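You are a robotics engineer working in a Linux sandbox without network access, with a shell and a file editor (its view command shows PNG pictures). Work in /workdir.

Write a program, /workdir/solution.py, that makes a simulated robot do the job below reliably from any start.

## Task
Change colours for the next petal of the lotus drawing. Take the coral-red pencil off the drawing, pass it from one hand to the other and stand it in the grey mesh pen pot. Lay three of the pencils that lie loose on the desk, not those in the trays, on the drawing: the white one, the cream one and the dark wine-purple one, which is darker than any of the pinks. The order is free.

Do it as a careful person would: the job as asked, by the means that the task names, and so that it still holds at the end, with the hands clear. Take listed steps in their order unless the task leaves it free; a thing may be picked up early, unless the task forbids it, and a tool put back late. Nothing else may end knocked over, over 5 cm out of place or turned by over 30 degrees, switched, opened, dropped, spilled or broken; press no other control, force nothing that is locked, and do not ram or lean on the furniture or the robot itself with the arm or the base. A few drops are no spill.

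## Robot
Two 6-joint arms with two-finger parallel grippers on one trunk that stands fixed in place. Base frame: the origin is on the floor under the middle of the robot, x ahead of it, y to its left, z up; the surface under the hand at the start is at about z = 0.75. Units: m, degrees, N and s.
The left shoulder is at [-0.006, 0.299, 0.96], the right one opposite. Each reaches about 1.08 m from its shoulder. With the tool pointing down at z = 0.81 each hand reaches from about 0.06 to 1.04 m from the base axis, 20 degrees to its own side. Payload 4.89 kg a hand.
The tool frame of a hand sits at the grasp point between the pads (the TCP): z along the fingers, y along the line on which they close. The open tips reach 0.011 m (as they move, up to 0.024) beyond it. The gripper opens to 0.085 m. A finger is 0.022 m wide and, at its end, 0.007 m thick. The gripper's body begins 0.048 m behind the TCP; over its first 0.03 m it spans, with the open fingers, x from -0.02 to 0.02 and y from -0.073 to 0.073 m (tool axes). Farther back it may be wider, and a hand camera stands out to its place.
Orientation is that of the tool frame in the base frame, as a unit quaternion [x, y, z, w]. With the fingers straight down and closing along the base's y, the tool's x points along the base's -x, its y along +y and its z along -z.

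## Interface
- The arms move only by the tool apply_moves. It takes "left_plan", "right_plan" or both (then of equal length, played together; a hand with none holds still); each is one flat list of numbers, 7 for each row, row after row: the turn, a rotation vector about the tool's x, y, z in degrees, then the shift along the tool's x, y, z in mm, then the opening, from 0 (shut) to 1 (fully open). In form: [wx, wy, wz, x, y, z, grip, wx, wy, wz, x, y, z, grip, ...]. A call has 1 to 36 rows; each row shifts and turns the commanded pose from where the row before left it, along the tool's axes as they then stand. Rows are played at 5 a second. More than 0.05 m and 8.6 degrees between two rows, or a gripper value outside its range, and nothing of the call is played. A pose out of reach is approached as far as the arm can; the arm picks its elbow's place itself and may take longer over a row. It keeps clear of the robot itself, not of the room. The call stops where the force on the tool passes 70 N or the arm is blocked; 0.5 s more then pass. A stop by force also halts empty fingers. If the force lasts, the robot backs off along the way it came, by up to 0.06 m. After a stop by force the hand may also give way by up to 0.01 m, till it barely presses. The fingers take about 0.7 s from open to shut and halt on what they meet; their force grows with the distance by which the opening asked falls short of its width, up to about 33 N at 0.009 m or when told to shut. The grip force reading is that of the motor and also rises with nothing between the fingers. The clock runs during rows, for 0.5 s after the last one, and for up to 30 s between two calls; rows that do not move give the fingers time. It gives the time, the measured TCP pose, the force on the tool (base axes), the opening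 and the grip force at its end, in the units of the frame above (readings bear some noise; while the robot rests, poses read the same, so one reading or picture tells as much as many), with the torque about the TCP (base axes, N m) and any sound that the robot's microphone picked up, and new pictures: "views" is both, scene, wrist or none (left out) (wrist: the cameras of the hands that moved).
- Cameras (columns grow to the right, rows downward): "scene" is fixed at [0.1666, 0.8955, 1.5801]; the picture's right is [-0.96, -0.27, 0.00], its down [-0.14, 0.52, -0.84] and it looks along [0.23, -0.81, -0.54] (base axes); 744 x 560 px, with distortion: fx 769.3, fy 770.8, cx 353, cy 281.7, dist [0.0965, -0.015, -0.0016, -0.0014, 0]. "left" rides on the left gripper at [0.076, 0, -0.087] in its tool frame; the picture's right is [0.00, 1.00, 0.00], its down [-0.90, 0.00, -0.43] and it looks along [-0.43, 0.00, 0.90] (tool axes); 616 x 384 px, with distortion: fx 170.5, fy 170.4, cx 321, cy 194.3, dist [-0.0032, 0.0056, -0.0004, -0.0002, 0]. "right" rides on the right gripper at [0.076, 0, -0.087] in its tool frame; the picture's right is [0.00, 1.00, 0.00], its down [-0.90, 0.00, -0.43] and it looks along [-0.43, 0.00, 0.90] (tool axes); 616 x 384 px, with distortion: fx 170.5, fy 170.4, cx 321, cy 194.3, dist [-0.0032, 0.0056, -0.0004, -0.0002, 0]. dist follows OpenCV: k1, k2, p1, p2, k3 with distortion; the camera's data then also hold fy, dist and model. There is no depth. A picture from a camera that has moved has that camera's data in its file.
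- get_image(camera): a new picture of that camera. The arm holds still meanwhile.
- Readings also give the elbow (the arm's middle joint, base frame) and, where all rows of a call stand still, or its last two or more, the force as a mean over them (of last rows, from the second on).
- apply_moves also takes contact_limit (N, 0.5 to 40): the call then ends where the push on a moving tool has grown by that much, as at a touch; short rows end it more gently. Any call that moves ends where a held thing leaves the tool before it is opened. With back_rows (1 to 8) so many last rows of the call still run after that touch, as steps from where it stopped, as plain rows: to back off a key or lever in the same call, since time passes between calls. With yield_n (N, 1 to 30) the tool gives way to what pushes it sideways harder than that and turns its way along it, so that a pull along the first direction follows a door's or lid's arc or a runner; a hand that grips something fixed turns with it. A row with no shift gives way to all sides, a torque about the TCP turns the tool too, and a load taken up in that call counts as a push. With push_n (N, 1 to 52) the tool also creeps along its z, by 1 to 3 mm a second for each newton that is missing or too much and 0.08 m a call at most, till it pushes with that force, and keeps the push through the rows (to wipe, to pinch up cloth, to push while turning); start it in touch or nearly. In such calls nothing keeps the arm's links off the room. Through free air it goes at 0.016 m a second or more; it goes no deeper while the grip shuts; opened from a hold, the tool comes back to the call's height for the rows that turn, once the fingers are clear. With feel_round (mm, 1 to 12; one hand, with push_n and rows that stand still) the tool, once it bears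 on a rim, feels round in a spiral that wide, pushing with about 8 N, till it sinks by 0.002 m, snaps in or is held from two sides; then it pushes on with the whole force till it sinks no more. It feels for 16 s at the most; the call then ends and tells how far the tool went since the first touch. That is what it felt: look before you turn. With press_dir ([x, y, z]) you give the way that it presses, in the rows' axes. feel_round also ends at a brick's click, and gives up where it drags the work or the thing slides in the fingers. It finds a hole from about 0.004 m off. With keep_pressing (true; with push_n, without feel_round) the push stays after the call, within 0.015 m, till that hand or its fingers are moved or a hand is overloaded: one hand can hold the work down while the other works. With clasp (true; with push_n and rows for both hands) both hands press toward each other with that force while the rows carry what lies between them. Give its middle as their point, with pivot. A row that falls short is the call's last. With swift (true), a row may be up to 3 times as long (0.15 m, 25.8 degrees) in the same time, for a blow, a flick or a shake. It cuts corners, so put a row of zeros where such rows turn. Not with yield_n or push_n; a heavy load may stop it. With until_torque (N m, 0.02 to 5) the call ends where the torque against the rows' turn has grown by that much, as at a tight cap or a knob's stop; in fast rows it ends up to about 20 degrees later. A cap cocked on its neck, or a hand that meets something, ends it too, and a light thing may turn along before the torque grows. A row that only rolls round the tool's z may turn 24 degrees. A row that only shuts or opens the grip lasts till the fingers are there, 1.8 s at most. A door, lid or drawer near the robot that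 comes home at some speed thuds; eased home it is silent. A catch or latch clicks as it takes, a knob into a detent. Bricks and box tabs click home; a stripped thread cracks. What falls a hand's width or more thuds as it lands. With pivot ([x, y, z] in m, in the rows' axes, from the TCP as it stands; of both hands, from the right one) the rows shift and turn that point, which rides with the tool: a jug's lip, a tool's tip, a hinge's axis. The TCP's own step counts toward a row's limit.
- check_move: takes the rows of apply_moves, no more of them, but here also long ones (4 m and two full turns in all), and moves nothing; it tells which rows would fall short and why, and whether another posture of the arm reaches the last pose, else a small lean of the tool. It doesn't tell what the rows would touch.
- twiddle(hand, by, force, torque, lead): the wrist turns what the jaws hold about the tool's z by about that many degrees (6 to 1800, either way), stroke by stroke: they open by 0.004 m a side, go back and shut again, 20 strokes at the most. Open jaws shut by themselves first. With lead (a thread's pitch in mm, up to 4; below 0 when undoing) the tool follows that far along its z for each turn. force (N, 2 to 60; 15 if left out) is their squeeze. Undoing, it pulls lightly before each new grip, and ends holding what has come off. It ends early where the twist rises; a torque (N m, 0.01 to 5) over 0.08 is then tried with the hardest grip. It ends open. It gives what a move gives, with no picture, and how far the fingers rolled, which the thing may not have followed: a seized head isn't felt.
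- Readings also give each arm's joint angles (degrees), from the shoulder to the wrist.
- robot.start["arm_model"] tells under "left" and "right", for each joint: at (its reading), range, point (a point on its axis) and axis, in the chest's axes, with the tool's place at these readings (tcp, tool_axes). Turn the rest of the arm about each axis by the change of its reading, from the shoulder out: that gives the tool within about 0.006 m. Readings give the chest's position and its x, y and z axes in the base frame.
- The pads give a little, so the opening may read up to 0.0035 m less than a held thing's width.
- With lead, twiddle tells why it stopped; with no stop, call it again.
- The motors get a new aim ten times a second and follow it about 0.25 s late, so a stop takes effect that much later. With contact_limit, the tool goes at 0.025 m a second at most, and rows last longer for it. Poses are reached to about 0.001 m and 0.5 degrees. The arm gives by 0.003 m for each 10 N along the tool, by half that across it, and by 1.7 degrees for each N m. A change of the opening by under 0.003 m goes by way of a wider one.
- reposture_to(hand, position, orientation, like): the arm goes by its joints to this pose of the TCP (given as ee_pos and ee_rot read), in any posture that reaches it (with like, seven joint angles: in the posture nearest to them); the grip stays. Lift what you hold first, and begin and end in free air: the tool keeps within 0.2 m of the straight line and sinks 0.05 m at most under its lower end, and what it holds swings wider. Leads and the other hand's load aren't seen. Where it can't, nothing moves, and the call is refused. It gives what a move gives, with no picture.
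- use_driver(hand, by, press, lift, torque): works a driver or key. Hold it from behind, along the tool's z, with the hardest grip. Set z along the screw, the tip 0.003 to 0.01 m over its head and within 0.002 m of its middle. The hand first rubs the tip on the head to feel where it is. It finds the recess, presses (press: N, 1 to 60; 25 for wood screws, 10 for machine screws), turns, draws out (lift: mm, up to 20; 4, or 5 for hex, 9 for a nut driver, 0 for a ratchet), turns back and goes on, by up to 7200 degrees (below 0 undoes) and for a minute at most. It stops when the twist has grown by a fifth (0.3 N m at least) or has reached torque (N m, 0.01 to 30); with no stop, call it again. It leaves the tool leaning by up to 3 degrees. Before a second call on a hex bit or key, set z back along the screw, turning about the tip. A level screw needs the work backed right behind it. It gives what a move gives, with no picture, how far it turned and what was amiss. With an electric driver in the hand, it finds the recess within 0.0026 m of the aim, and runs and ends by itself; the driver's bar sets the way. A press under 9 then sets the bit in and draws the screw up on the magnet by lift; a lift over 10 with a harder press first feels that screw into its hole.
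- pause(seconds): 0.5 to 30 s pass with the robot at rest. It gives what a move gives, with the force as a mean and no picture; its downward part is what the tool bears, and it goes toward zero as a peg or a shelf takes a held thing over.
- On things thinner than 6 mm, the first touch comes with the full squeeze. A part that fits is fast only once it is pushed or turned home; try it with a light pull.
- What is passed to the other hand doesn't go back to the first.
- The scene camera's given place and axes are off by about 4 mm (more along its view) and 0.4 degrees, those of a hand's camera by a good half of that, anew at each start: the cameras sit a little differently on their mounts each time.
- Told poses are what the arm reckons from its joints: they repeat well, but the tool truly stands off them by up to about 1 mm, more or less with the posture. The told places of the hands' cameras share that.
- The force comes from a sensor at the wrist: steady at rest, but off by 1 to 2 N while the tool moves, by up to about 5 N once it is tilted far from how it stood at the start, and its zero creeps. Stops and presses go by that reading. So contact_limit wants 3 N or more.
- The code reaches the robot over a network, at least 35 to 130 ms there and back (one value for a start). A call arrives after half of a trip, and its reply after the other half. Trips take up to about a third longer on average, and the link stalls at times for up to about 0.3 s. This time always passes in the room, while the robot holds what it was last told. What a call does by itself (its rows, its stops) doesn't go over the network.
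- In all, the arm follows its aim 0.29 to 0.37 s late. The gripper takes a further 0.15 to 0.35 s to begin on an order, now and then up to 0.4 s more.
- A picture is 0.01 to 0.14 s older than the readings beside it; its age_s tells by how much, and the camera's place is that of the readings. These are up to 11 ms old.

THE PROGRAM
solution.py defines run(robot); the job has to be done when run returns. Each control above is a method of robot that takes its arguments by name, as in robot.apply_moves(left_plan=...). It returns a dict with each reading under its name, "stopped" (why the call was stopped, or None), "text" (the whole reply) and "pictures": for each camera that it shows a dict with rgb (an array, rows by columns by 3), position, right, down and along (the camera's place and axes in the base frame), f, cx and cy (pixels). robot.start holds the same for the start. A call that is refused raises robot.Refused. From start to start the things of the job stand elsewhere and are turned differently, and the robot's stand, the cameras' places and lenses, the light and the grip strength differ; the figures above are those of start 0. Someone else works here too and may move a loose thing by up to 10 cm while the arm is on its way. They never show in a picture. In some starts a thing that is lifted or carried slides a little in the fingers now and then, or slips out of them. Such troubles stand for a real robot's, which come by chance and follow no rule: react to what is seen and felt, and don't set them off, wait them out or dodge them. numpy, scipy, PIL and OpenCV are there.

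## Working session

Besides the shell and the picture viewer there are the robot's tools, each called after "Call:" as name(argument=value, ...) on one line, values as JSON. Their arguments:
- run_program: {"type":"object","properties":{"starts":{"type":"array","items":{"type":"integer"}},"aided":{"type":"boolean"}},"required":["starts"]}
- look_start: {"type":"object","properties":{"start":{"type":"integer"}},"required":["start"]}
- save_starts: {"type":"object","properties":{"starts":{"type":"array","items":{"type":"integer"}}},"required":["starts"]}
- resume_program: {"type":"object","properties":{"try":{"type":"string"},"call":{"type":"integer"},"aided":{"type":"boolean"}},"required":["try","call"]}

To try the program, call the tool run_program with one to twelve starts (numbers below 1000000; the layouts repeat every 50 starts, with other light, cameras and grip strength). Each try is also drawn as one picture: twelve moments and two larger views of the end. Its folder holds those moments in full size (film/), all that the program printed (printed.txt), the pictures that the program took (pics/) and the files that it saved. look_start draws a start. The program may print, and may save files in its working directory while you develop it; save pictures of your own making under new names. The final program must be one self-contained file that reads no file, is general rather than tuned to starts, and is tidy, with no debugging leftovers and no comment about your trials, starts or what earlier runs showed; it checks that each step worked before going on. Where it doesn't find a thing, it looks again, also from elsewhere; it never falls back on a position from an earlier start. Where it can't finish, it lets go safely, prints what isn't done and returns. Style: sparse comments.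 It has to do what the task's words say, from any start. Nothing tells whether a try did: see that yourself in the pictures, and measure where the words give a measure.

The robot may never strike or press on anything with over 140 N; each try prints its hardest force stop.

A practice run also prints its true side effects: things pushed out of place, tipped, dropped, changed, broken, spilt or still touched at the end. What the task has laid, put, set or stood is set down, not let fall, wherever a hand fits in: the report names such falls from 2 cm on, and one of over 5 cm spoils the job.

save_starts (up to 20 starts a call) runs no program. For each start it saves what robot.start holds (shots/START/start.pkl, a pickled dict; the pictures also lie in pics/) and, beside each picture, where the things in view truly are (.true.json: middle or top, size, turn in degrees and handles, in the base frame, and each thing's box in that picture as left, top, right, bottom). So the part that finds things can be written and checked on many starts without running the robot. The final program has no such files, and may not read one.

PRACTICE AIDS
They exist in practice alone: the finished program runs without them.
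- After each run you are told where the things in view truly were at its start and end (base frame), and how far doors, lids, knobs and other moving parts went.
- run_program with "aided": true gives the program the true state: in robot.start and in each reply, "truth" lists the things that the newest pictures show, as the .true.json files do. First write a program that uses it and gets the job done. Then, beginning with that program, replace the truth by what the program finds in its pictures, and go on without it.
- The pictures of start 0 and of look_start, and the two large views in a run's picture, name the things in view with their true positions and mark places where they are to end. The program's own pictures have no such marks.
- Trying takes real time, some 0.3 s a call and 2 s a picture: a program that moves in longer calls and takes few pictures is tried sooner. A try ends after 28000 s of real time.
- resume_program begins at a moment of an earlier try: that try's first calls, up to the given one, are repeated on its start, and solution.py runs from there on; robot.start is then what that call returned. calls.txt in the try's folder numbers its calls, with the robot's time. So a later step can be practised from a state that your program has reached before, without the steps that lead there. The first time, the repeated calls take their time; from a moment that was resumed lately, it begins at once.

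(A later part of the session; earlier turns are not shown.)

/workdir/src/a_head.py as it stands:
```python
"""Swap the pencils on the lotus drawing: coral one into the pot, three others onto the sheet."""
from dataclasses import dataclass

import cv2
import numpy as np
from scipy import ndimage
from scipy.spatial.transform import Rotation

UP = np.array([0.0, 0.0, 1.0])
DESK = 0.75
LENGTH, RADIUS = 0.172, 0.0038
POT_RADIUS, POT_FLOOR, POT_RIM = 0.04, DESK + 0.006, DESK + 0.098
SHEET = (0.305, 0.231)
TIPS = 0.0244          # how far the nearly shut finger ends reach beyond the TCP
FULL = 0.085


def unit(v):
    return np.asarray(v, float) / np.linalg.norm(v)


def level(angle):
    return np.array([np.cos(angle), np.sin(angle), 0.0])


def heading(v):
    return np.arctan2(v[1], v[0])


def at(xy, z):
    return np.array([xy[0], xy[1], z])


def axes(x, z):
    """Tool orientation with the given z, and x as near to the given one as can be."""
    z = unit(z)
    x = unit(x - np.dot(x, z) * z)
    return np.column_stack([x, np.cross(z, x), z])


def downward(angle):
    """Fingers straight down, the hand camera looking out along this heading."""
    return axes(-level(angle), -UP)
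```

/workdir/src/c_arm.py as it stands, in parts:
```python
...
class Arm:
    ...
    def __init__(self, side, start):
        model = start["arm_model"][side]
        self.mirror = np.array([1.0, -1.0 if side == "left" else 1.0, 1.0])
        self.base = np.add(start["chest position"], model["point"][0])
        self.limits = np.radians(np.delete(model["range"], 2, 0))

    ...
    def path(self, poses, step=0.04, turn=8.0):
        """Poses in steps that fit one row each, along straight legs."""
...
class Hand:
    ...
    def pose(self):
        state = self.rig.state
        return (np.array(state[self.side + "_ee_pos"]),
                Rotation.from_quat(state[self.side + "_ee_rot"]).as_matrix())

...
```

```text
truly, parts that move: binder clip's jaw turns from 0 (shut) to 40 (open) degrees: -0 at the start, -0 to -0 on the way, -0 at the end; sketchbook cover turns from 0 (shut) to 185 (open) degrees: -0 at the start, -0 to -0 on the way, -0 at the end; swatch book cover turns from 0 (shut) to 185 (open) degrees: -0 at the start, -0 to -0 on the way, -0 at the end
PIC laid [('neon coral pencil', [0.464, 0.414, 0.826], -90.0, 55), ('pen pot', [0.463, 0.397, 0.799], -65.0, 0), ('white pencil', [0.909, -0.171, 0.776], -171.0, 4), ('cream pencil', [0.762, -0.123, 0.754], -96.0, 0), ('mulberry pencil', [0.903, -0.132, 0.776], 10.0, 1)]
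PIC hover [('neon coral pencil', [0.464, 0.414, 0.826], -90.0, 55), ('pen pot', [0.463, 0.397, 0.799], -65.0, 0), ('white pencil', [0.909, -0.171, 0.776], -171.0, 4), ('cream pencil', [0.762, -0.123, 0.754], -96.0, 0), ('mulberry pencil', [0.903, -0.132, 0.776], 10.0, 1)]
PIC hover [('neon coral pencil', [0.464, 0.414, 0.826], -90.0, 55), ('pen pot', [0.463, 0.397, 0.799], -65.0, 0), ('white pencil', [0.909, -0.171, 0.776], -171.0, 4), ('cream pencil', [0.762, -0.123, 0.754], -96.0, 0), ('mulberry pencil', [0.903, -0.132, 0.776], 10.0, 1)]
   STOP right 121.0 stopped in row 8 (right hand): the force on the tool changed by as much as was asked; the commanded pose now l [ 0.7619 -0.124   0.7742] 0.0216
touch [ 0.7619 -0.124   0.7742]
grip 0.0076 26.6 [ 0.7619 -0.1238  0.7754] [0.3, 0.2, -0.2]
lifted 0.0076 26.4
PIC lifted [('neon coral pencil', [0.464, 0.414, 0.826], -90.0, 55), ('pen pot', [0.463, 0.397, 0.799], -65.0, 0), ('white pencil', [0.909, -0.171, 0.776], -171.0, 4), ('cream pencil', [0.762, -0.123, 0.8], -96.0, 1), ('mulberry pencil', [0.903, -0.132, 0.776], 10.0, 1)]
over [ 0.895  -0.0927  0.8217] [ 0.89553545 -0.09250927  0.8216    ] 0.0076 [12.8, 69.1, 0.0, 28.0, 97.3, 89.9, 3.1]
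PIC over [('neon coral pencil', [0.464, 0.414, 0.826], -90.0, 55), ('pen pot', [0.463, 0.397, 0.799], -65.0, 0), ('white pencil', [0.909, -0.171, 0.776], -171.0, 4), ('cream pencil', [0.896, -0.093, 0.8], -170.0, 3), ('mulberry pencil', [0.903, -0.132, 0.776], 10.0, 1)]
   STOP right 131.5 stopped in row 6 (right hand): the force on the tool changed by as much as was asked; the commanded pose now l [ 0.8955 -0.0926  0.7977] 0.0076
laid [ 0.8955 -0.0926  0.7977] 0.0076
PIC laid [('neon coral pencil', [0.464, 0.414, 0.826], -90.0, 55), ('pen pot', [0.463, 0.397, 0.799], -65.0, 0), ('white pencil', [0.909, -0.171, 0.776], -171.0, 4), ('cream pencil', [0.896, -0.093, 0.776], -170.0, 1), ('mulberry pencil', [0.903, -0.132, 0.776], 10.0, 1)]
PIC end [('neon coral pencil', [0.464, 0.414, 0.826], -90.0, 55), ('pen pot', [0.463, 0.397, 0.799], -65.0, 0), ('white pencil', [0.909, -0.171, 0.776], -171.0, 4), ('cream pencil', [0.896, -0.093, 0.776], -170.0, 1), ('mulberry pencil', [0.903, -0.132, 0.776], 10.0, 1)]

start 21: the program ran to its end; ended at 133 s after 102 calls; force stops 0; side effects: none; picture: runs/006_start21/film.png
truly, at the start (base frame, m): neon coral pencil middle [0.929, -0.165, 0.776], turned -104.0 degrees; pen pot middle [0.42, 0.395, 0.799], turned -123.0 degrees; white pencil middle [0.57, -0.381, 0.754], turned -110.0 degrees; lotus drawing middle [0.946, -0.072, 0.772], its own corners [[0.776, 0.016, 0.772], [0.816, -0.212, 0.772], [1.116, -0.16, 0.772], [1.076, 0.068, 0.772]], 100% lying open; cream pencil middle [0.485, 0.079, 0.754], turned -128.0 degrees; mulberry pencil middle [0.629, -0.145, 0.754], turned -87.0 degrees; pumpkin pencil middle [0.767, 0.19, 0.757], turned -104.0 degrees; blush pencil middle [0.775, 0.189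, 0.757], turned -104.0 degrees; peach pencil middle [0.783, 0.186, 0.757], turned -104.0 degrees; salmon pencil middle [0.791, 0.184, 0.757], turned -104.0 degrees; amber pencil middle [0.756, 0.09, 0.754], turned -12.0 degrees; burnt umber pencil middle [0.752, 0.074, 0.754], turned -12.0 degrees; sunflower pencil middle [0.763, 0.063, 0.754], turned -11.0 degrees; lemon yellow pencil middle [0.757, 0.055, 0.754], turned -11.0 degrees; yellow ochre pencil middle [0.777, 0.077, 0.754], turned -12.0 degrees; jasmine yellow pencil middle [0.838, 0.172, 0.757], turned -104.0 degrees
truly, at the end (base frame, m): neon coral pencil middle [0.421, 0.409, 0.826], turned -91.0 degrees; pen pot middle [0.42, 0.393, 0.799], turned -123.0 degrees; white pencil middle [0.909, -0.123, 0.776], turned -170.0 degrees; lotus drawing middle [0.946, -0.072, 0.772], its own corners [[0.776, 0.015, 0.772], [0.816, -0.213, 0.772], [1.117, -0.16, 0.772], [1.076, 0.068, 0.772]], 100% lying open; cream pencil middle [0.896, -0.043, 0.776], turned -172.0 degrees; mulberry pencil middle [0.902, -0.083, 0.776], turned -169.0 degrees; carmine pencil middle [0.707, -0.07, 0.754], turned -92.0 degrees; fuchsia pencil middle [0.686, -0.056, 0.754], turned -89.0 degrees; spruce pencil middle [0.826, -0.254, 0.754], turned 28.0 degrees; olive green pencil middle [0.842, -0.278, 0.754], turned 21.0 degrees; leaf green pencil middle [0.853, -0.263, 0.754], turned 21.0 degrees; rose pink pencil middle [0.728, -0.38, 0.754], turned -87.0 degrees; forest green pencil middle [0.868, -0.279, 0.754], turned 22.0 degrees; magenta pencil middle [0.702, -0.388, 0.754], turned -91.0 degrees; jet black pencil middle [0.839, -0.366, 0.768], turned 93.0 degrees; tangerine pencil middle [0.676, -0.396, 0.754], turned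 -88.0 degrees
truly, parts that move: sketchbook cover turns from 0 (shut) to 185 (open) degrees: -0 at the start, -0 to -0 on the way, -0 at the end; binder clip's jaw turns from 0 (shut) to 40 (open) degrees: -0 at the start, -0 to -0 on the way, -0 at the end; swatch book cover turns from 0 (shut) to 185 (open) degrees: -0 at the start, -0 to -0 on the way, -0 at the end
aid [('neon coral pencil', [0.421, 0.409, 0.826], -91.0, 55), ('pen pot', [0.42, 0.393, 0.799], -123.0, 0), ('white pencil', [0.908, -0.123, 0.776], -170.0, 1), ('cream pencil', [0.485, 0.079, 0.754], -128.0, 0), ('mulberry pencil', [0.902, -0.083, 0.776], -170.0, 1)]
PIC hover [('neon coral pencil', [0.421, 0.409, 0.826], -91.0, 55), ('pen pot', [0.42, 0.393, 0.799], -123.0, 0), ('white pencil', [0.908, -0.123, 0.776], -170.0, 1), ('cream pencil', [0.485, 0.079, 0.754], -128.0, 0), ('mulberry pencil', [0.902, -0.083, 0.776], -170.0, 1)]
PIC hover [('neon coral pencil', [0.421, 0.409, 0.826], -91.0, 55), ('pen pot', [0.42, 0.393, 0.799], -123.0, 0), ('white pencil', [0.908, -0.123, 0.776], -170.0, 1), ('cream pencil', [0.485, 0.079, 0.754], -128.0, 0), ('mulberry pencil', [0.902, -0.083, 0.776], -170.0, 1)]
   STOP right 116.2 stopped in row 9 (right hand): the force on the tool changed by as much as was asked; the commanded pose now l [0.4852 0.0786 0.7744] 0.0221
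touch [0.4852 0.0786 0.7744]
grip 0.0077 22.3 [0.4851 0.0785 0.7753] [0.5, -0.4, 0.0]
lifted 0.0077 22.4
PIC lifted [('neon coral pencil', [0.421, 0.409, 0.826], -91.0, 55), ('pen pot', [0.42, 0.393, 0.799], -123.0, 0), ('white pencil', [0.908, -0.123, 0.776], -170.0, 1), ('cream pencil', [0.485, 0.079, 0.8], -128.0, 0), ('mulberry pencil', [0.902, -0.083, 0.776], -170.0, 1)]
over [ 0.8958 -0.0438  0.8201] [ 0.8956986  -0.04492149  0.8216    ] 0.0077 [15.9, 77.3, 0.0, 11.4, 88.8, 90.1, 5.6]
PIC over [('neon coral pencil', [0.421, 0.409, 0.826], -91.0, 55), ('pen pot', [0.42, 0.393, 0.799], -123.0, 0), ('white pencil', [0.908, -0.123, 0.776], -170.0, 1), ('cream pencil', [0.896, -0.043, 0.8], -170.0, 0), ('mulberry pencil', [0.902, -0.083, 0.776], -170.0, 1)]
   STOP right 127.5 stopped in row 6 (right hand): the force on the tool changed by as much as was asked; the commanded pose now l [ 0.8962 -0.0438  0.7976] 0.0077
laid [ 0.8962 -0.0438  0.7976] 0.0077
PIC laid [('neon coral pencil', [0.421, 0.409, 0.826], -91.0, 55), ('pen pot', [0.42, 0.393, 0.799], -123.0, 0), ('white pencil', [0.909, -0.123, 0.776], -170.0, 1), ('cream pencil', [0.896, -0.043, 0.776], -172.0, 0), ('mulberry pencil', [0.902, -0.083, 0.776], -169.0, 3)]
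PIC end [('neon coral pencil', [0.421, 0.409, 0.826], -91.0, 55), ('pen pot', [0.42, 0.393, 0.799], -123.0, 0), ('white pencil', [0.909, -0.123, 0.776], -170.0, 1), ('cream pencil', [0.896, -0.043, 0.776], -172.0, 0), ('mulberry pencil', [0.902, -0.083, 0.776], -169.0, 3)]

start 24: the program ran to its end; ended at 140 s after 102 calls; force stops 0; side effects: none; picture: runs/006_start24/film.png
truly, at the start (base frame, m): neon coral pencil middle [0.879, -0.165, 0.776], turned -104.0 degrees; pen pot middle [0.602, 0.193, 0.799], turned -131.0 degrees; white pencil middle [0.569, -0.309, 0.754], turned -109.0 degrees; lotus drawing middle [0.896, -0.072, 0.772], its own corners [[0.726, 0.016, 0.772], [0.766, -0.212, 0.772], [1.066, -0.16, 0.772], [1.026, 0.068, 0.772]], 100% lying open; cream pencil middle [0.708, -0.11, 0.754], turned -89.0 degrees; mulberry pencil middle [0.42, -0.057, 0.754], turned 155.0 degrees; magenta pencil middle [0.652, -0.388, 0.754], turned -91.0 degrees; tangerine pencil middle [0.626, -0.396, 0.754], turned -88.0 degrees; rose pink pencil middle [0.678, -0.38, 0.754], turned -87.0 degrees; pumpkin pencil middle [0.717, 0.19, 0.757], turned -104.0 degrees; amber pencil middle [0.706, 0.09, 0.754], turned -12.0 degrees; burnt umber pencil middle [0.702, 0.074, 0.754], turned -12.0 degrees; blush pencil middle [0.725, 0.189, 0.757], turned -104.0 degrees; peach pencil middle [0.733, 0.186, 0.757], turned -104.0 degrees; jet black pencil middle [0.789, -0.366, 0.768], turned 93.0 degrees; lemon yellow pencil middle [0.707, 0.055, 0.754], turned -11.0 degrees
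truly, at the end (base frame, m): neon coral pencil middle [0.603, 0.208, 0.826], turned -93.0 degrees; pen pot middle [0.602, 0.191, 0.799], turned -131.0 degrees; white pencil middle [0.86, -0.122, 0.776], turned -170.0 degrees; lotus drawing middle [0.896, -0.07, 0.772], its own corners [[0.726, 0.019, 0.772], [0.765, -0.209, 0.772], [1.066, -0.158, 0.772], [1.027, 0.07, 0.772]], 100% lying open; cream pencil middle [0.846, -0.043, 0.776], turned -170.0 degrees; mulberry pencil middle [0.853, -0.086, 0.776], turned -170.0 degrees; spruce pencil middle [0.776, -0.254, 0.754], turned 28.0 degrees; olive green pencil middle [0.792, -0.278, 0.754], turned 21.0 degrees; leaf green pencil middle [0.803, -0.263, 0.754], turned 21.0 degrees; carmine pencil middle [0.657, -0.07, 0.754], turned -92.0 degrees; forest green pencil middle [0.818, -0.279, 0.754], turned 22.0 degrees; fuchsia pencil middle [0.636, -0.056, 0.754], turned -89.0 degrees; jet black pencil middle [0.789, -0.366, 0.768], turned 93.0 degrees; peat pencil middle [0.797, -0.365, 0.768], turned 93.0 degrees; iron grey pencil middle [0.805, -0.366, 0.768], turned 93.0 degrees; soot pencil middle [0.813, -0.364, 0.768], turned 93.0 degrees
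truly, parts that move: sketchbook cover turns from 0 (shut) to 185 (open) degrees: -0 at the start, -0 to -0 on the way, -0 at the end; swatch book cover turns from 0 (shut) to 185 (open) degrees: -0 at the start, -0 to -0 on the way, -0 at the end
n coral pencil', [0.603, 0.208, 0.826], -93.0, 55), ('pen pot', [0.602, 0.191, 0.799], -131.0, 0), ('white pencil', [0.86, -0.122, 0.776], -170.0, 1), ('cream pencil', [0.708, -0.11, 0.754], -89.0, 0), ('mulberry pencil', [0.853, -0.087, 0.776], -170.0, 1)]
PIC hover [('neon coral pencil', [0.603, 0.208, 0.826], -93.0, 55), ('pen pot', [0.602, 0.191, 0.799], -131.0, 0), ('white pencil', [0.86, -0.122, 0.776], -170.0, 1), ('cream pencil', [0.708, -0.11, 0.754], -89.0, 0), ('mulberry pencil', [0.853, -0.087, 0.776], -170.0, 1)]
PIC hover [('neon coral pencil', [0.603, 0.208, 0.826], -93.0, 55), ('pen pot', [0.602, 0.191, 0.799], -131.0, 0), ('white pencil', [0.86, -0.122, 0.776], -170.0, 1), ('cream pencil', [0.708, -0.11, 0.754], -89.0, 0), ('mulberry pencil', [0.853, -0.087, 0.776], -170.0, 1)]
   STOP right 123.0 stopped in row 9 (right hand): the force on the tool changed by as much as was asked; the commanded pose now l [ 0.7074 -0.1099  0.7741] 0.0217
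touch [ 0.7074 -0.1099  0.7741]
grip 0.0076 43.5 [ 0.7076 -0.1099  0.7751] [-0.4, -0.1, -1.0]
lifted 0.0076 43.8
PIC lifted [('neon coral pencil', [0.603, 0.208, 0.826], -93.0, 55), ('pen pot', [0.602, 0.191, 0.799], -131.0, 0), ('white pencil', [0.86, -0.122, 0.776], -170.0, 1), ('cream pencil', [0.708, -0.11, 0.8], -89.0, 0), ('mulberry pencil', [0.853, -0.087, 0.776], -170.0, 1)]
over [ 0.8457 -0.0429  0.822 ] [ 0.84602064 -0.04328684  0.8216    ] 0.0076 [16.8, 62.9, 0.0, 40.5, 103.6, 90.0, 6.9]
PIC over [('neon coral pencil', [0.603, 0.208, 0.826], -93.0, 55), ('pen pot', [0.602, 0.191, 0.799], -131.0, 0), ('white pencil', [0.86, -0.122, 0.776], -170.0, 1), ('cream pencil', [0.846, -0.043, 0.801], -170.0, 1), ('mulberry pencil', [0.853, -0.087, 0.776], -170.0, 1)]
   STOP right 134.6 stopped in row 6 (right hand): the force on the tool changed by as much as was asked; the commanded pose now l [ 0.8455 -0.0431  0.7974] 0.0076
laid [ 0.8455 -0.0431  0.7974] 0.0076
PIC laid [('neon coral pencil', [0.603, 0.208, 0.826], -93.0, 55), ('pen pot', [0.602, 0.191, 0.799], -131.0, 0), ('white pencil', [0.86, -0.122, 0.776], -170.0, 1), ('cream pencil', [0.846, -0.043, 0.776], -170.0, 1), ('mulberry pencil', [0.853, -0.086, 0.776], -170.0, 1)]
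PIC end [('neon coral pencil', [0.603, 0.208, 0.826], -93.0, 55), ('pen pot', [0.602, 0.191, 0.799], -131.0, 0), ('white pencil', [0.86, -0.122, 0.776], -170.0, 1), ('cream pencil', [0.846, -0.043, 0.776], -170.0, 1), ('mulberry pencil', [0.853, -0.086, 0.776], -170.0, 1)]

start 12: the program ran to its end; ended at 140 s after 102 calls; force stops 0; side effects: none; picture: runs/006_start12/film.png
truly, at the start (base frame, m): neon coral pencil middle [0.879, -0.265, 0.776], turned -104.0 degrees; pen pot middle [0.612, 0.364, 0.799], turned 115.0 degrees; white pencil middle [0.468, -0.319, 0.754], turned 70.0 degrees; lotus drawing middle [0.896, -0.172, 0.772], its own corners [[0.726, -0.084, 0.772], [0.766, -0.312, 0.772], [1.066, -0.26, 0.772], [1.026, -0.032, 0.772]], 100% lying open; cream pencil middle [0.496, 0.031, 0.754], turned 45.0 degrees; mulberry pencil middle [0.53, -0.327, 0.754], turned 93.0 degrees; magenta pencil middle [0.652, -0.488, 0.754], turned -91.0 degrees; tangerine pencil middle [0.626, -0.496, 0.754], turned -88.0 degrees; rose pink pencil middle [0.678, -0.48, 0.754], turned -87.0 degrees; spruce pencil middle [0.776, -0.354, 0.754], turned 28.0 degrees; jet black pencil middle [0.789, -0.466, 0.768], turned 93.0 degrees; olive green pencil middle [0.792, -0.378, 0.754], turned 21.0 degrees; peat pencil middle [0.797, -0.465, 0.768], turned 93.0 degrees; carmine pencil middle [0.657, -0.17, 0.754], turned -92.0 degrees; iron grey pencil middle [0.805, -0.466, 0.768], turned 93.0 degrees; leaf green pencil middle [0.803, -0.363, 0.754], turned 21.0 degrees
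truly, at the end (base frame, m): neon coral pencil middle [0.614, 0.379, 0.826], turned -94.0 degrees; pen pot middle [0.612, 0.363, 0.799], turned 115.0 degrees; white pencil middle [0.86, -0.225, 0.776], turned 10.0 degrees; lotus drawing middle [0.896, -0.172, 0.772], its own corners [[0.726, -0.085, 0.772], [0.766, -0.312, 0.772], [1.067, -0.26, 0.772], [1.027, -0.032, 0.772]], 100% lying open; cream pencil middle [0.847, -0.146, 0.776], turned 10.0 degrees; mulberry pencil middle [0.853, -0.184, 0.776], turned 10.0 degrees; carmine pencil middle [0.657, -0.17, 0.754], turned -92.0 degrees; fuchsia pencil middle [0.636, -0.156, 0.754], turned -89.0 degrees; lemon yellow pencil middle [0.707, -0.045, 0.754], turned -11.0 degrees; sunflower pencil middle [0.713, -0.037, 0.754], turned -11.0 degrees; spruce pencil middle [0.776, -0.354, 0.754], turned 28.0 degrees; burnt umber pencil middle [0.702, -0.026, 0.754], turned -12.0 degrees; yellow ochre pencil middle [0.727, -0.023, 0.754], turned -12.0 degrees; sketchbook cover middle [0.9, -0.18, 0.771], turned to -0.0 degrees (shut 0.0, open 185.0); amber pencil middle [0.706, -0.01, 0.754], turned -12.0 degrees; leaf green pencil middle [0.803, -0.363, 0.754], turned 21.0 degrees
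truly, parts that move: sketchbook cover turns from 0 (shut) to 185 (open) degrees: -0 at the start, -0 to -0 on the way, -0 at the end; binder clip's jaw turns from 0 (shut) to 40 (open) degrees: -0 at the start, -0 to -0 on the way, -0 at the end; binder clip's jaw turns from 0 (shut) to 40 (open) degrees: -0 at the start, -0 to -0 on the way, -0 at the end
75
laid [ 0.8529 -0.1842  0.7976] 0.0075
PIC laid [('neon coral pencil', [0.614, 0.379, 0.826], -94.0, 55), ('pen pot', [0.612, 0.363, 0.799], 115.0, 0), ('white pencil', [0.86, -0.225, 0.776], 10.0, 1), ('cream pencil', [0.496, 0.031, 0.754], 45.0, 0), ('mulberry pencil', [0.853, -0.184, 0.776], 10.0, 2)]
PIC hover [('neon coral pencil', [0.614, 0.379, 0.826], -94.0, 55), ('pen pot', [0.612, 0.363, 0.799], 115.0, 0), ('white pencil', [0.86, -0.225, 0.776], 10.0, 1), ('cream pencil', [0.496, 0.031, 0.754], 45.0, 0), ('mulberry pencil', [0.853, -0.184, 0.776], 10.0, 2)]
PIC hover [('neon coral pencil', [0.614, 0.379, 0.826], -94.0, 55), ('pen pot', [0.612, 0.363, 0.799], 115.0, 0), ('white pencil', [0.86, -0.225, 0.776], 10.0, 1), ('cream pencil', [0.496, 0.031, 0.754], 45.0, 0), ('mulberry pencil', [0.853, -0.184, 0.776], 10.0, 2)]
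   STOP right 122.7 stopped in row 8 (right hand): the force on the tool changed by as much as was asked; the commanded pose now l [0.4955 0.0311 0.7743] 0.0218
touch [0.4955 0.0311 0.7743]
grip 0.0075 39.9 [0.4958 0.0312 0.7752] [0.1, -0.3, -0.3]
lifted 0.0075 39.7
PIC lifted [('neon coral pencil', [0.614, 0.379, 0.826], -94.0, 55), ('pen pot', [0.612, 0.363, 0.799], 115.0, 0), ('white pencil', [0.86, -0.225, 0.776], 10.0, 1), ('cream pencil', [0.496, 0.031, 0.8], 45.0, 1), ('mulberry pencil', [0.853, -0.184, 0.776], 10.0, 2)]
over [ 0.8458 -0.1461  0.8215] [ 0.84584719 -0.1456125   0.8217    ] 0.0075 [10.0, 56.1, 0.0, 54.0, 110.2, 90.0, -0.2]
PIC over [('neon coral pencil', [0.614, 0.379, 0.826], -94.0, 55), ('pen pot', [0.612, 0.363, 0.799], 115.0, 0), ('white pencil', [0.86, -0.225, 0.776], 10.0, 1), ('cream pencil', [0.846, -0.147, 0.8], 10.0, 0), ('mulberry pencil', [0.853, -0.184, 0.776], 10.0, 2)]
   STOP right 134.1 stopped in row 5 (right hand): the force on the tool changed by as much as was asked; the commanded pose now l [ 0.8463 -0.146   0.7976] 0.0075
laid [ 0.8463 -0.146   0.7976] 0.0075
PIC laid [('neon coral pencil', [0.614, 0.379, 0.826], -94.0, 55), ('pen pot', [0.612, 0.363, 0.799], 115.0, 0), ('white pencil', [0.86, -0.225, 0.776], 10.0, 1), ('cream pencil', [0.847, -0.146, 0.776], 10.0, 1), ('mulberry pencil', [0.853, -0.184, 0.776], 10.0, 2)]
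PIC end [('neon coral pencil', [0.614, 0.379, 0.826], -94.0, 55), ('pen pot', [0.612, 0.363, 0.799], 115.0, 0), ('white pencil', [0.86, -0.225, 0.776], 10.0, 1), ('cream pencil', [0.847, -0.146, 0.776], 10.0, 1), ('mulberry pencil', [0.853, -0.184, 0.776], 10.0, 2)]
```

```bash
cd /workdir; cat > tmp/data.py <<'E'
import glob,json,ast,cv2,numpy as np,os
def load(png):
    j=json.load(open(png[:-4]+'.json'))
    p={k:(np.array(v) if isinstance(v,list) else v) for k,v in j.items()}
    p['rgb']=cv2.imread(png)[:,:,::-1].copy(); p['file']=png
    return p
def aided(run):
    fs=[f for f in sorted(glob.glob(run+'/pics/*.png')) if not os.path.basename(f).startswith('000')]
    L=[l for l in open(run+'/printed.txt') if l.startswith('PIC')]
    assert len(fs)==len(L),(run,len(fs),len(L))
    out=[]
    for f,l in zip(fs,L):
        _,tag,rest=l.split(' ',2)
        out.append((f,tag,{t[0].split()[0]:t[1:] for t in ast.literal_eval(rest)}))
    return out
RUNS=sorted(glob.glob('runs/00[56]_start*'))
E
python3 - <<'E'
import sys; sys.path.insert(0,'tmp')
from data import *
for r in RUNS:
    A=aided(r); first={}
    msg=[]
    for f,tag,T in A:
        for n,t in T.items():
            if n in first and np.linalg.norm(np.subtract(t[0],first[n])[:2])>0.004 and tag in('survey','hover','pot') and t[0][2]<(0.76 if n!='pen' else 1): msg.append((n,tag,t[0]))
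            first.setdefault(n,t[0])
    txt=open(r+'/printed.txt').read()
    print(r,msg,txt.count('STOP'),[l.split()[1][:6] for l in txt.split('\n') if l.startswith('stood')],[T['neon'] for f,tag,T in A if tag=='offer'][0])
E
```

```text
runs/005_start2 [] 8 ['0.1540'] ([0.501, -0.149, 0.86], -90.0, 48)
runs/006_start1 [] 8 ['0.1580'] ([0.5, -0.15, 0.859], -90.0, 46)
runs/006_start11 [] 8 ['0.1548'] ([0.501, -0.149, 0.859], -90.0, 45)
runs/006_start12 [] 8 ['0.1561'] ([0.5, -0.15, 0.858], -90.0, 45)
runs/006_start16 [] 8 ['0.1562'] ([0.5, -0.152, 0.859], -90.0, 44)
runs/006_start17 [] 8 ['0.1556'] ([0.499, -0.15, 0.856], -90.0, 45)
runs/006_start21 [] 8 ['0.1579'] ([0.499, -0.15, 0.855], -90.0, 45)
runs/006_start24 [] 8 ['0.1548'] ([0.5, -0.15, 0.859], -90.0, 45)
runs/006_start3 [] 8 ['0.1542'] ([0.5, -0.149, 0.859], -90.0, 45)
runs/006_start4 [] 8 ['0.1524'] ([0.5, -0.146, 0.86], -91.0, 45)
runs/006_start5 [] 8 ['0.1533'] ([0.501, -0.148, 0.86], -90.0, 45)
runs/006_start7 [] 8 ['0.1580'] ([0.501, -0.151, 0.858], -89.0, 45)
runs/006_start9 [] 8 ['0.1556'] ([0.501, -0.148, 0.858], -91.0, 46)
```

```bash
cd /workdir; cat > src/b_see.py <<'E'

# ---------------------------------------------------------------- pictures

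class View:
    """A picture with its camera; a hand camera's own gripper is masked out."""

    def __init__(self, picture, pose=None, width=0.0):
        self.rgb = picture["rgb"].astype(np.float32)
        self.origin = np.asarray(picture["position"], float)
        self.axes = np.array([picture[k] for k in ("right", "down", "along")], float)
        self.lens = [picture["f"], picture.get("fy", picture["f"]), picture["cx"], picture["cy"]]
        self.dist = picture.get("dist", np.zeros(5))
        self.free = np.ones(self.rgb.shape[:2], np.uint8)
        if pose is not None:
            self.mask_gripper(pose, width / 2)
        self.desk = self.desk_colour()

    def mask_gripper(self, pose, half):
        end = TIPS + 0.002 - 0.013 * (2 * half / FULL) ** 2.5
        parts = [[(0.012, half, end), (0.012, half + 0.01, end), (0.012, half + 0.012, end - 0.04),
                  (0.012, half, end - 0.04), (0.012, half, -0.06), (0.012, half + 0.012, -0.06)],
                 [(0.016, half + 0.002, end - 0.034), (0.016, half + 0.03, end - 0.036),
                  (0.016, 0.045 + half, -0.07), (0.02, 0.08, -0.09), (0.02, 0.004, -0.09)],
                 [(0.02, -0.03, -0.054), (0.02, 0.03, -0.054), (0.04, 0.04, -0.1), (0.04, -0.04, -0.1)]]
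        for part in parts:
            for side in (1, -1):
                u, v, _ = self.pixels(pose[0] + np.multiply(part, [1, side, 1]) @ pose[1].T)
                cv2.fillConvexPoly(self.free, cv2.convexHull(np.int32(np.column_stack([u, v]))), 0)

    def pixels(self, points):
        x, y, z = np.moveaxis((points - self.origin) @ self.axes.T, -1, 0)
        ahead = z > 0.01
        x, y = np.clip([x, y] / np.maximum(z, 0.01), -3, 3)
        k1, k2, p1, p2, k3 = self.dist
        r2 = x * x + y * y
        radial = 1 + r2 * (k1 + r2 * (k2 + r2 * k3))
        fx, fy, cx, cy = self.lens
        u = cx + fx * (x * radial + 2 * p1 * x * y + p2 * (r2 + 2 * x * x))
        v = cy + fy * (y * radial + 2 * p2 * x * y + p1 * (r2 + 2 * y * y))
        return u, v, ahead & (radial > 0.7) & (r2 < 6)

    def sample(self, points):
        """Colours at a grid of 3D points, and which of them are in sight."""
        u, v, ahead = self.pixels(points)
        u, v = np.float32(u), np.float32(v)
        rgb = cv2.remap(self.rgb, u, v, cv2.INTER_LINEAR, borderMode=cv2.BORDER_REPLICATE)
        return rgb, ahead & (cv2.remap(self.free, u, v, cv2.INTER_NEAREST) > 0)

    def patch(self, middle, along, across, s, t):
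        return self.sample(middle + s[:, None, None] * along + t[None, :, None] * across)

    def desk_colour(self):
        """The bare desk's colour: the reference for brightness and colour cast."""
        rgb, seen = self.patch(at((0.65, 0), DESK), level(0), level(np.pi / 2), span(0.4, 0.01), span(0.6, 0.01))
        rgb = rgb[seen]
        grey = rgb[(np.ptp(rgb, axis=1) < 0.25 * rgb.max(1) + 3) & (rgb.max(1) < 150)]
        if len(grey) < 20:
            return np.full(3, 60.0, np.float32)
        return np.median(grey.mean(1)) * grey.mean(0) / grey.mean()


def span(half, step):
    n = int(round(half / step))
    return np.arange(-n, n + 1) * step


def ridge(rgb, gap):
    """How far each pixel's colour stands out from both of its sides along axis 1."""
    a, b = rgb - np.roll(rgb, gap, 1), rgb - np.roll(rgb, -gap, 1)
    dot = lambda p, q: np.einsum("ijk,ijk->ij", p, q)
    return np.sqrt(np.clip(np.minimum(np.minimum(dot(a, a), dot(b, b)), dot(a, b)), 0, None))


def best_run(gain):
    """First and last index of the stretch with the largest sum."""
    total = np.concatenate([[0], np.cumsum(gain)])
    last = np.argmax(total - np.minimum.accumulate(total))
    return int(np.argmin(total[:last + 1])), int(max(last - 1, 0))


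@dataclass
class Pencil:
    middle: np.ndarray
    axis: np.ndarray       # from the blunt end to the point
    length: float
    width: float
    colour: np.ndarray     # as a multiple of the desk's
    score: float
    whole: bool            # both ends in sight
    range: float

    def ends(self):
        return self.middle + np.outer([-0.5, 0.5], self.axis) * LENGTH

    def distance(self, points):
        offset = (np.asarray(points) - self.middle)[..., :2]
        along = np.clip(offset @ self.axis[:2], -LENGTH / 2, LENGTH / 2)
        return np.linalg.norm(offset - along[..., None] * self.axis[:2], axis=-1)

    def same(self, other, tolerance=0.01):
        return (abs(self.axis @ other.axis) > 0.98 and self.distance(other.middle) < tolerance
                and np.linalg.norm(self.middle - other.middle) < 0.04)


def fit_pencil(view, middle, axis, normal=UP):
    """Refines a rough line in a plane into a measured pencil."""
    s, t = span(0.135, 0.0015), span(0.02, 0.0005)
    centre = len(t) // 2
    for reach in (9, 4, 2, 0):
        across = np.cross(normal, axis)
        rgb, seen = view.patch(middle, axis, across, s, t)
        contrast = ridge(cv2.blur(rgb, (5, 1)), 15) / view.desk.mean()
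        soft = np.where(seen, contrast / (contrast + 0.5), 0).astype(np.float32)
        if reach:
            soft = cv2.GaussianBlur(soft, (0, 0), 4, sigmaY=0.1)
            inner = np.flatnonzero(np.abs(s) < 0.075)
            shifts = np.linspace(-reach, reach, 13)
            first, last = (g.reshape(-1, 1) for g in np.meshgrid(shifts, shifts))
            columns = centre + first + (last - first) * np.linspace(0, 1, len(inner))
            values = ndimage.map_coordinates(soft, [np.broadcast_to(inner, columns.shape), columns], order=1)
            k = np.argmax(values.mean(1))
            middle = middle + across * (first[k] + last[k]) * 0.00025
            axis = unit(axis * 0.15 + across * (last[k] - first[k]) * 0.0005)
            continue
    line = contrast[:, centre - 1:centre + 2].mean(1) * seen[:, centre]
    typical = np.median(line[np.abs(s) < 0.06])
    a, b = best_run(np.minimum(line, 0.7 * typical) - 0.35 * typical)
    if typical < 0.15 or b - a < 40:
        return None
    body = rgb[a + 12:b - 11]
    section = np.median(body, axis=0)
    stand = np.linalg.norm(section - (section[centre - 16] + section[centre + 16]) / 2, axis=1)
    width = 0.0005 * np.sum(stand[centre - 15:centre + 16] > 0.5 * stand[centre - 4:centre + 5].max())
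    colour = section[centre - 4:centre + 5].mean(0)
    core = rgb[:, centre - 1:centre + 2].mean(1)
    odd = np.linalg.norm(core / np.linalg.norm(core, axis=1, keepdims=True).clip(1) - unit(colour), axis=1)
    point = 1 if odd[b - 10:b - 1].mean() > odd[a + 2:a + 11].mean() else -1
    whole = a > 3 and b < len(s) - 4 and seen[a - 3:b + 4, centre].all()
    middle = middle + axis * (s[a] + s[b]) / 2
    return Pencil(middle, point * axis, s[b] - s[a], width, colour / view.desk, soft[a:b + 1, centre].mean(),
                  bool(whole), np.linalg.norm(middle - view.origin))


def find_pencils(view, middle, half, step=0.002):
    """Everything pencil-like that lies level at the height of middle, within half = (dx, dy) of it."""
    s, t = span(half[0], step), span(half[1], step)
    rgb, seen = view.patch(middle, level(0), level(np.pi / 2), s, t)
    rgb = cv2.GaussianBlur(rgb, (0, 0), 0.001 / step) / view.desk.mean()
    size = int(np.hypot(len(s), len(t))) + 2
    best, angle = np.zeros(seen.shape, np.float32), np.zeros(seen.shape)
    for degrees in range(0, 180, 4):
        turn = cv2.getRotationMatrix2D((len(t) // 2, len(s) // 2), -degrees, 1)
        turn[:, 2] += (size // 2 - len(t) // 2, size // 2 - len(s) // 2)
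        turned = cv2.blur(cv2.warpAffine(rgb, turn, (size, size), borderMode=cv2.BORDER_REPLICATE), (1, 5))
        contrast = ridge(turned, int(round(0.0078 / step))) * cv2.warpAffine(np.uint8(seen), turn, (size, size))
        score = cv2.blur(np.sqrt(contrast / (contrast + 0.5)), (1, int(0.15 / step))) ** 2
        score = cv2.warpAffine(score, turn, (len(t), len(s)), flags=cv2.WARP_INVERSE_MAP | cv2.INTER_LINEAR)
        angle[score > best] = np.radians(degrees)
        best = np.maximum(best, score)
    peaks = np.argwhere((best == ndimage.maximum_filter(best, 5)) & (best > 0.3))
    tried, found = [], []
    for i, j in sorted(peaks, key=lambda p: -best[p[0], p[1]]):
        spot, axis = middle + (s[i], t[j], 0), level(angle[i, j])
        if any(abs(axis @ d) > 0.98 and abs((spot - c) @ d) < 0.07 and abs(np.cross(d, spot - c)[2]) < 0.005
               for c, d in tried):
            continue
        tried.append((spot, axis))
        pencil = fit_pencil(view, spot, axis)
        if pencil and not any(pencil.same(p, 0.004) for p in found):
            found.append(pencil)
    return found

E
cat > tmp/t1.py <<'E'
import sys,time; sys.path.insert(0,'tmp')
from data import *
exec(open('src/a_head.py').read()+open('src/b_see.py').read())
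CAM=np.array([[0,1,0],[-0.9027,0,-0.4303],[-0.4303,0,0.9027]])
def view(f,w):
    p=load(f)
    if 'scene' in f: return View(p)
    A=np.array([p['right'],p['down'],p['along']]); R=A.T@CAM
    return View(p,(p['position']-R@[0.076,0,-0.087],R),w)
def draw(v,P,scale=2):
    im=cv2.resize((v.rgb[:,:,::-1]+(v.free[...,None]==0)*np.array([50,25,0])).clip(0,255).astype(np.uint8),None,fx=scale,fy=scale,interpolation=cv2.INTER_CUBIC)
    for p in P:
        u,w,_=v.pixels(p.middle+np.outer([-.5,.5],p.axis)*p.length)
        q=((np.column_stack([u,w])+0.5)*scale).astype(int)
        ok=0.15<p.length<0.185
        cv2.line(im,q[0],q[1],(0,255,0) if ok else (255,128,0),1); cv2.circle(im,q[1],4,(0,255,255),1)
    return im
if __name__=='__main__':
    A=aided('runs/006_start17'); ims=[]
    for k,w in ((1,.085),(3,.085),(5,.022),(7,.0076)):
        f,tag,T=A[k]; v=view(f,w); t=time.time()
        P=find_pencils(v,at(v.origin+[0.05,0,0],0.754 if k<5 else .776),(0.3,0.5)); print(time.time()-t,v.desk,len(P))
        if k==1:
            for p in P: print(p.middle.round(3),round(np.degrees(heading(p.axis))),round(p.length,3),round(p.width,4),p.colour.round(2),round(float(p.score),2),p.whole)
        ims.append(draw(v,P,1.5))
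    cv2.imwrite('tmp/m.png',np.vstack([np.hstack(ims[:2]),np.hstack(ims[2:])]))
E
python3 tmp/t1.py
```

```text
0.7037231922149658 [65.01668  60.403374 59.68738 ] 13
[ 0.455 -0.377  0.754] -39 0.174 0.0075 [3.65 3.82 3.79] 0.91 True
[ 0.444 -0.155  0.754] -133 0.174 0.005 [2.25 0.94 1.46] 0.78 True
[ 0.729 -0.407  0.754] 93 0.114 0.0085 [3.39 2.67 3.  ] 0.87 True
[ 0.691 -0.771  0.754] 98 0.14 0.0105 [3.56 3.68 3.62] 0.88 True
[ 0.704 -0.407  0.754] 89 0.099 0.0085 [2.85 1.04 2.34] 0.83 True
[ 0.381 -0.218  0.754] 43 0.176 0.0105 [1.08 0.73 0.98] 0.53 True
[ 0.676 -0.411  0.754] 92 0.092 0.0075 [3.44 2.64 1.7 ] 0.86 True
[0.36  0.052 0.754] 89 0.184 0.0145 [3.21 2.89 2.28] 0.39 True
[ 0.717 -0.405  0.754] -88 0.1 0.0125 [0.86 0.58 0.68] 0.69 True
[ 0.312 -0.026  0.754] 88 0.216 0.0085 [3.32 2.98 2.47] 0.29 False
[ 0.761 -0.168  0.754] -96 0.08 0.009 [3.58 3.62 3.42] 0.88 True
[ 0.348 -0.606  0.754] 90 0.23 0.002 [2.81 2.46 1.92] 0.46 False
[ 0.347 -0.498  0.754] 89 0.216 0.004 [2.88 2.55 2.03] 0.35 False
0.8145580291748047 [51.18816  47.44631  46.984608] 34
0.6790008544921875 [35.56474  32.445953 30.411188] 15
0.6620824337005615 [38.738907 35.69655  34.252075] 11
```

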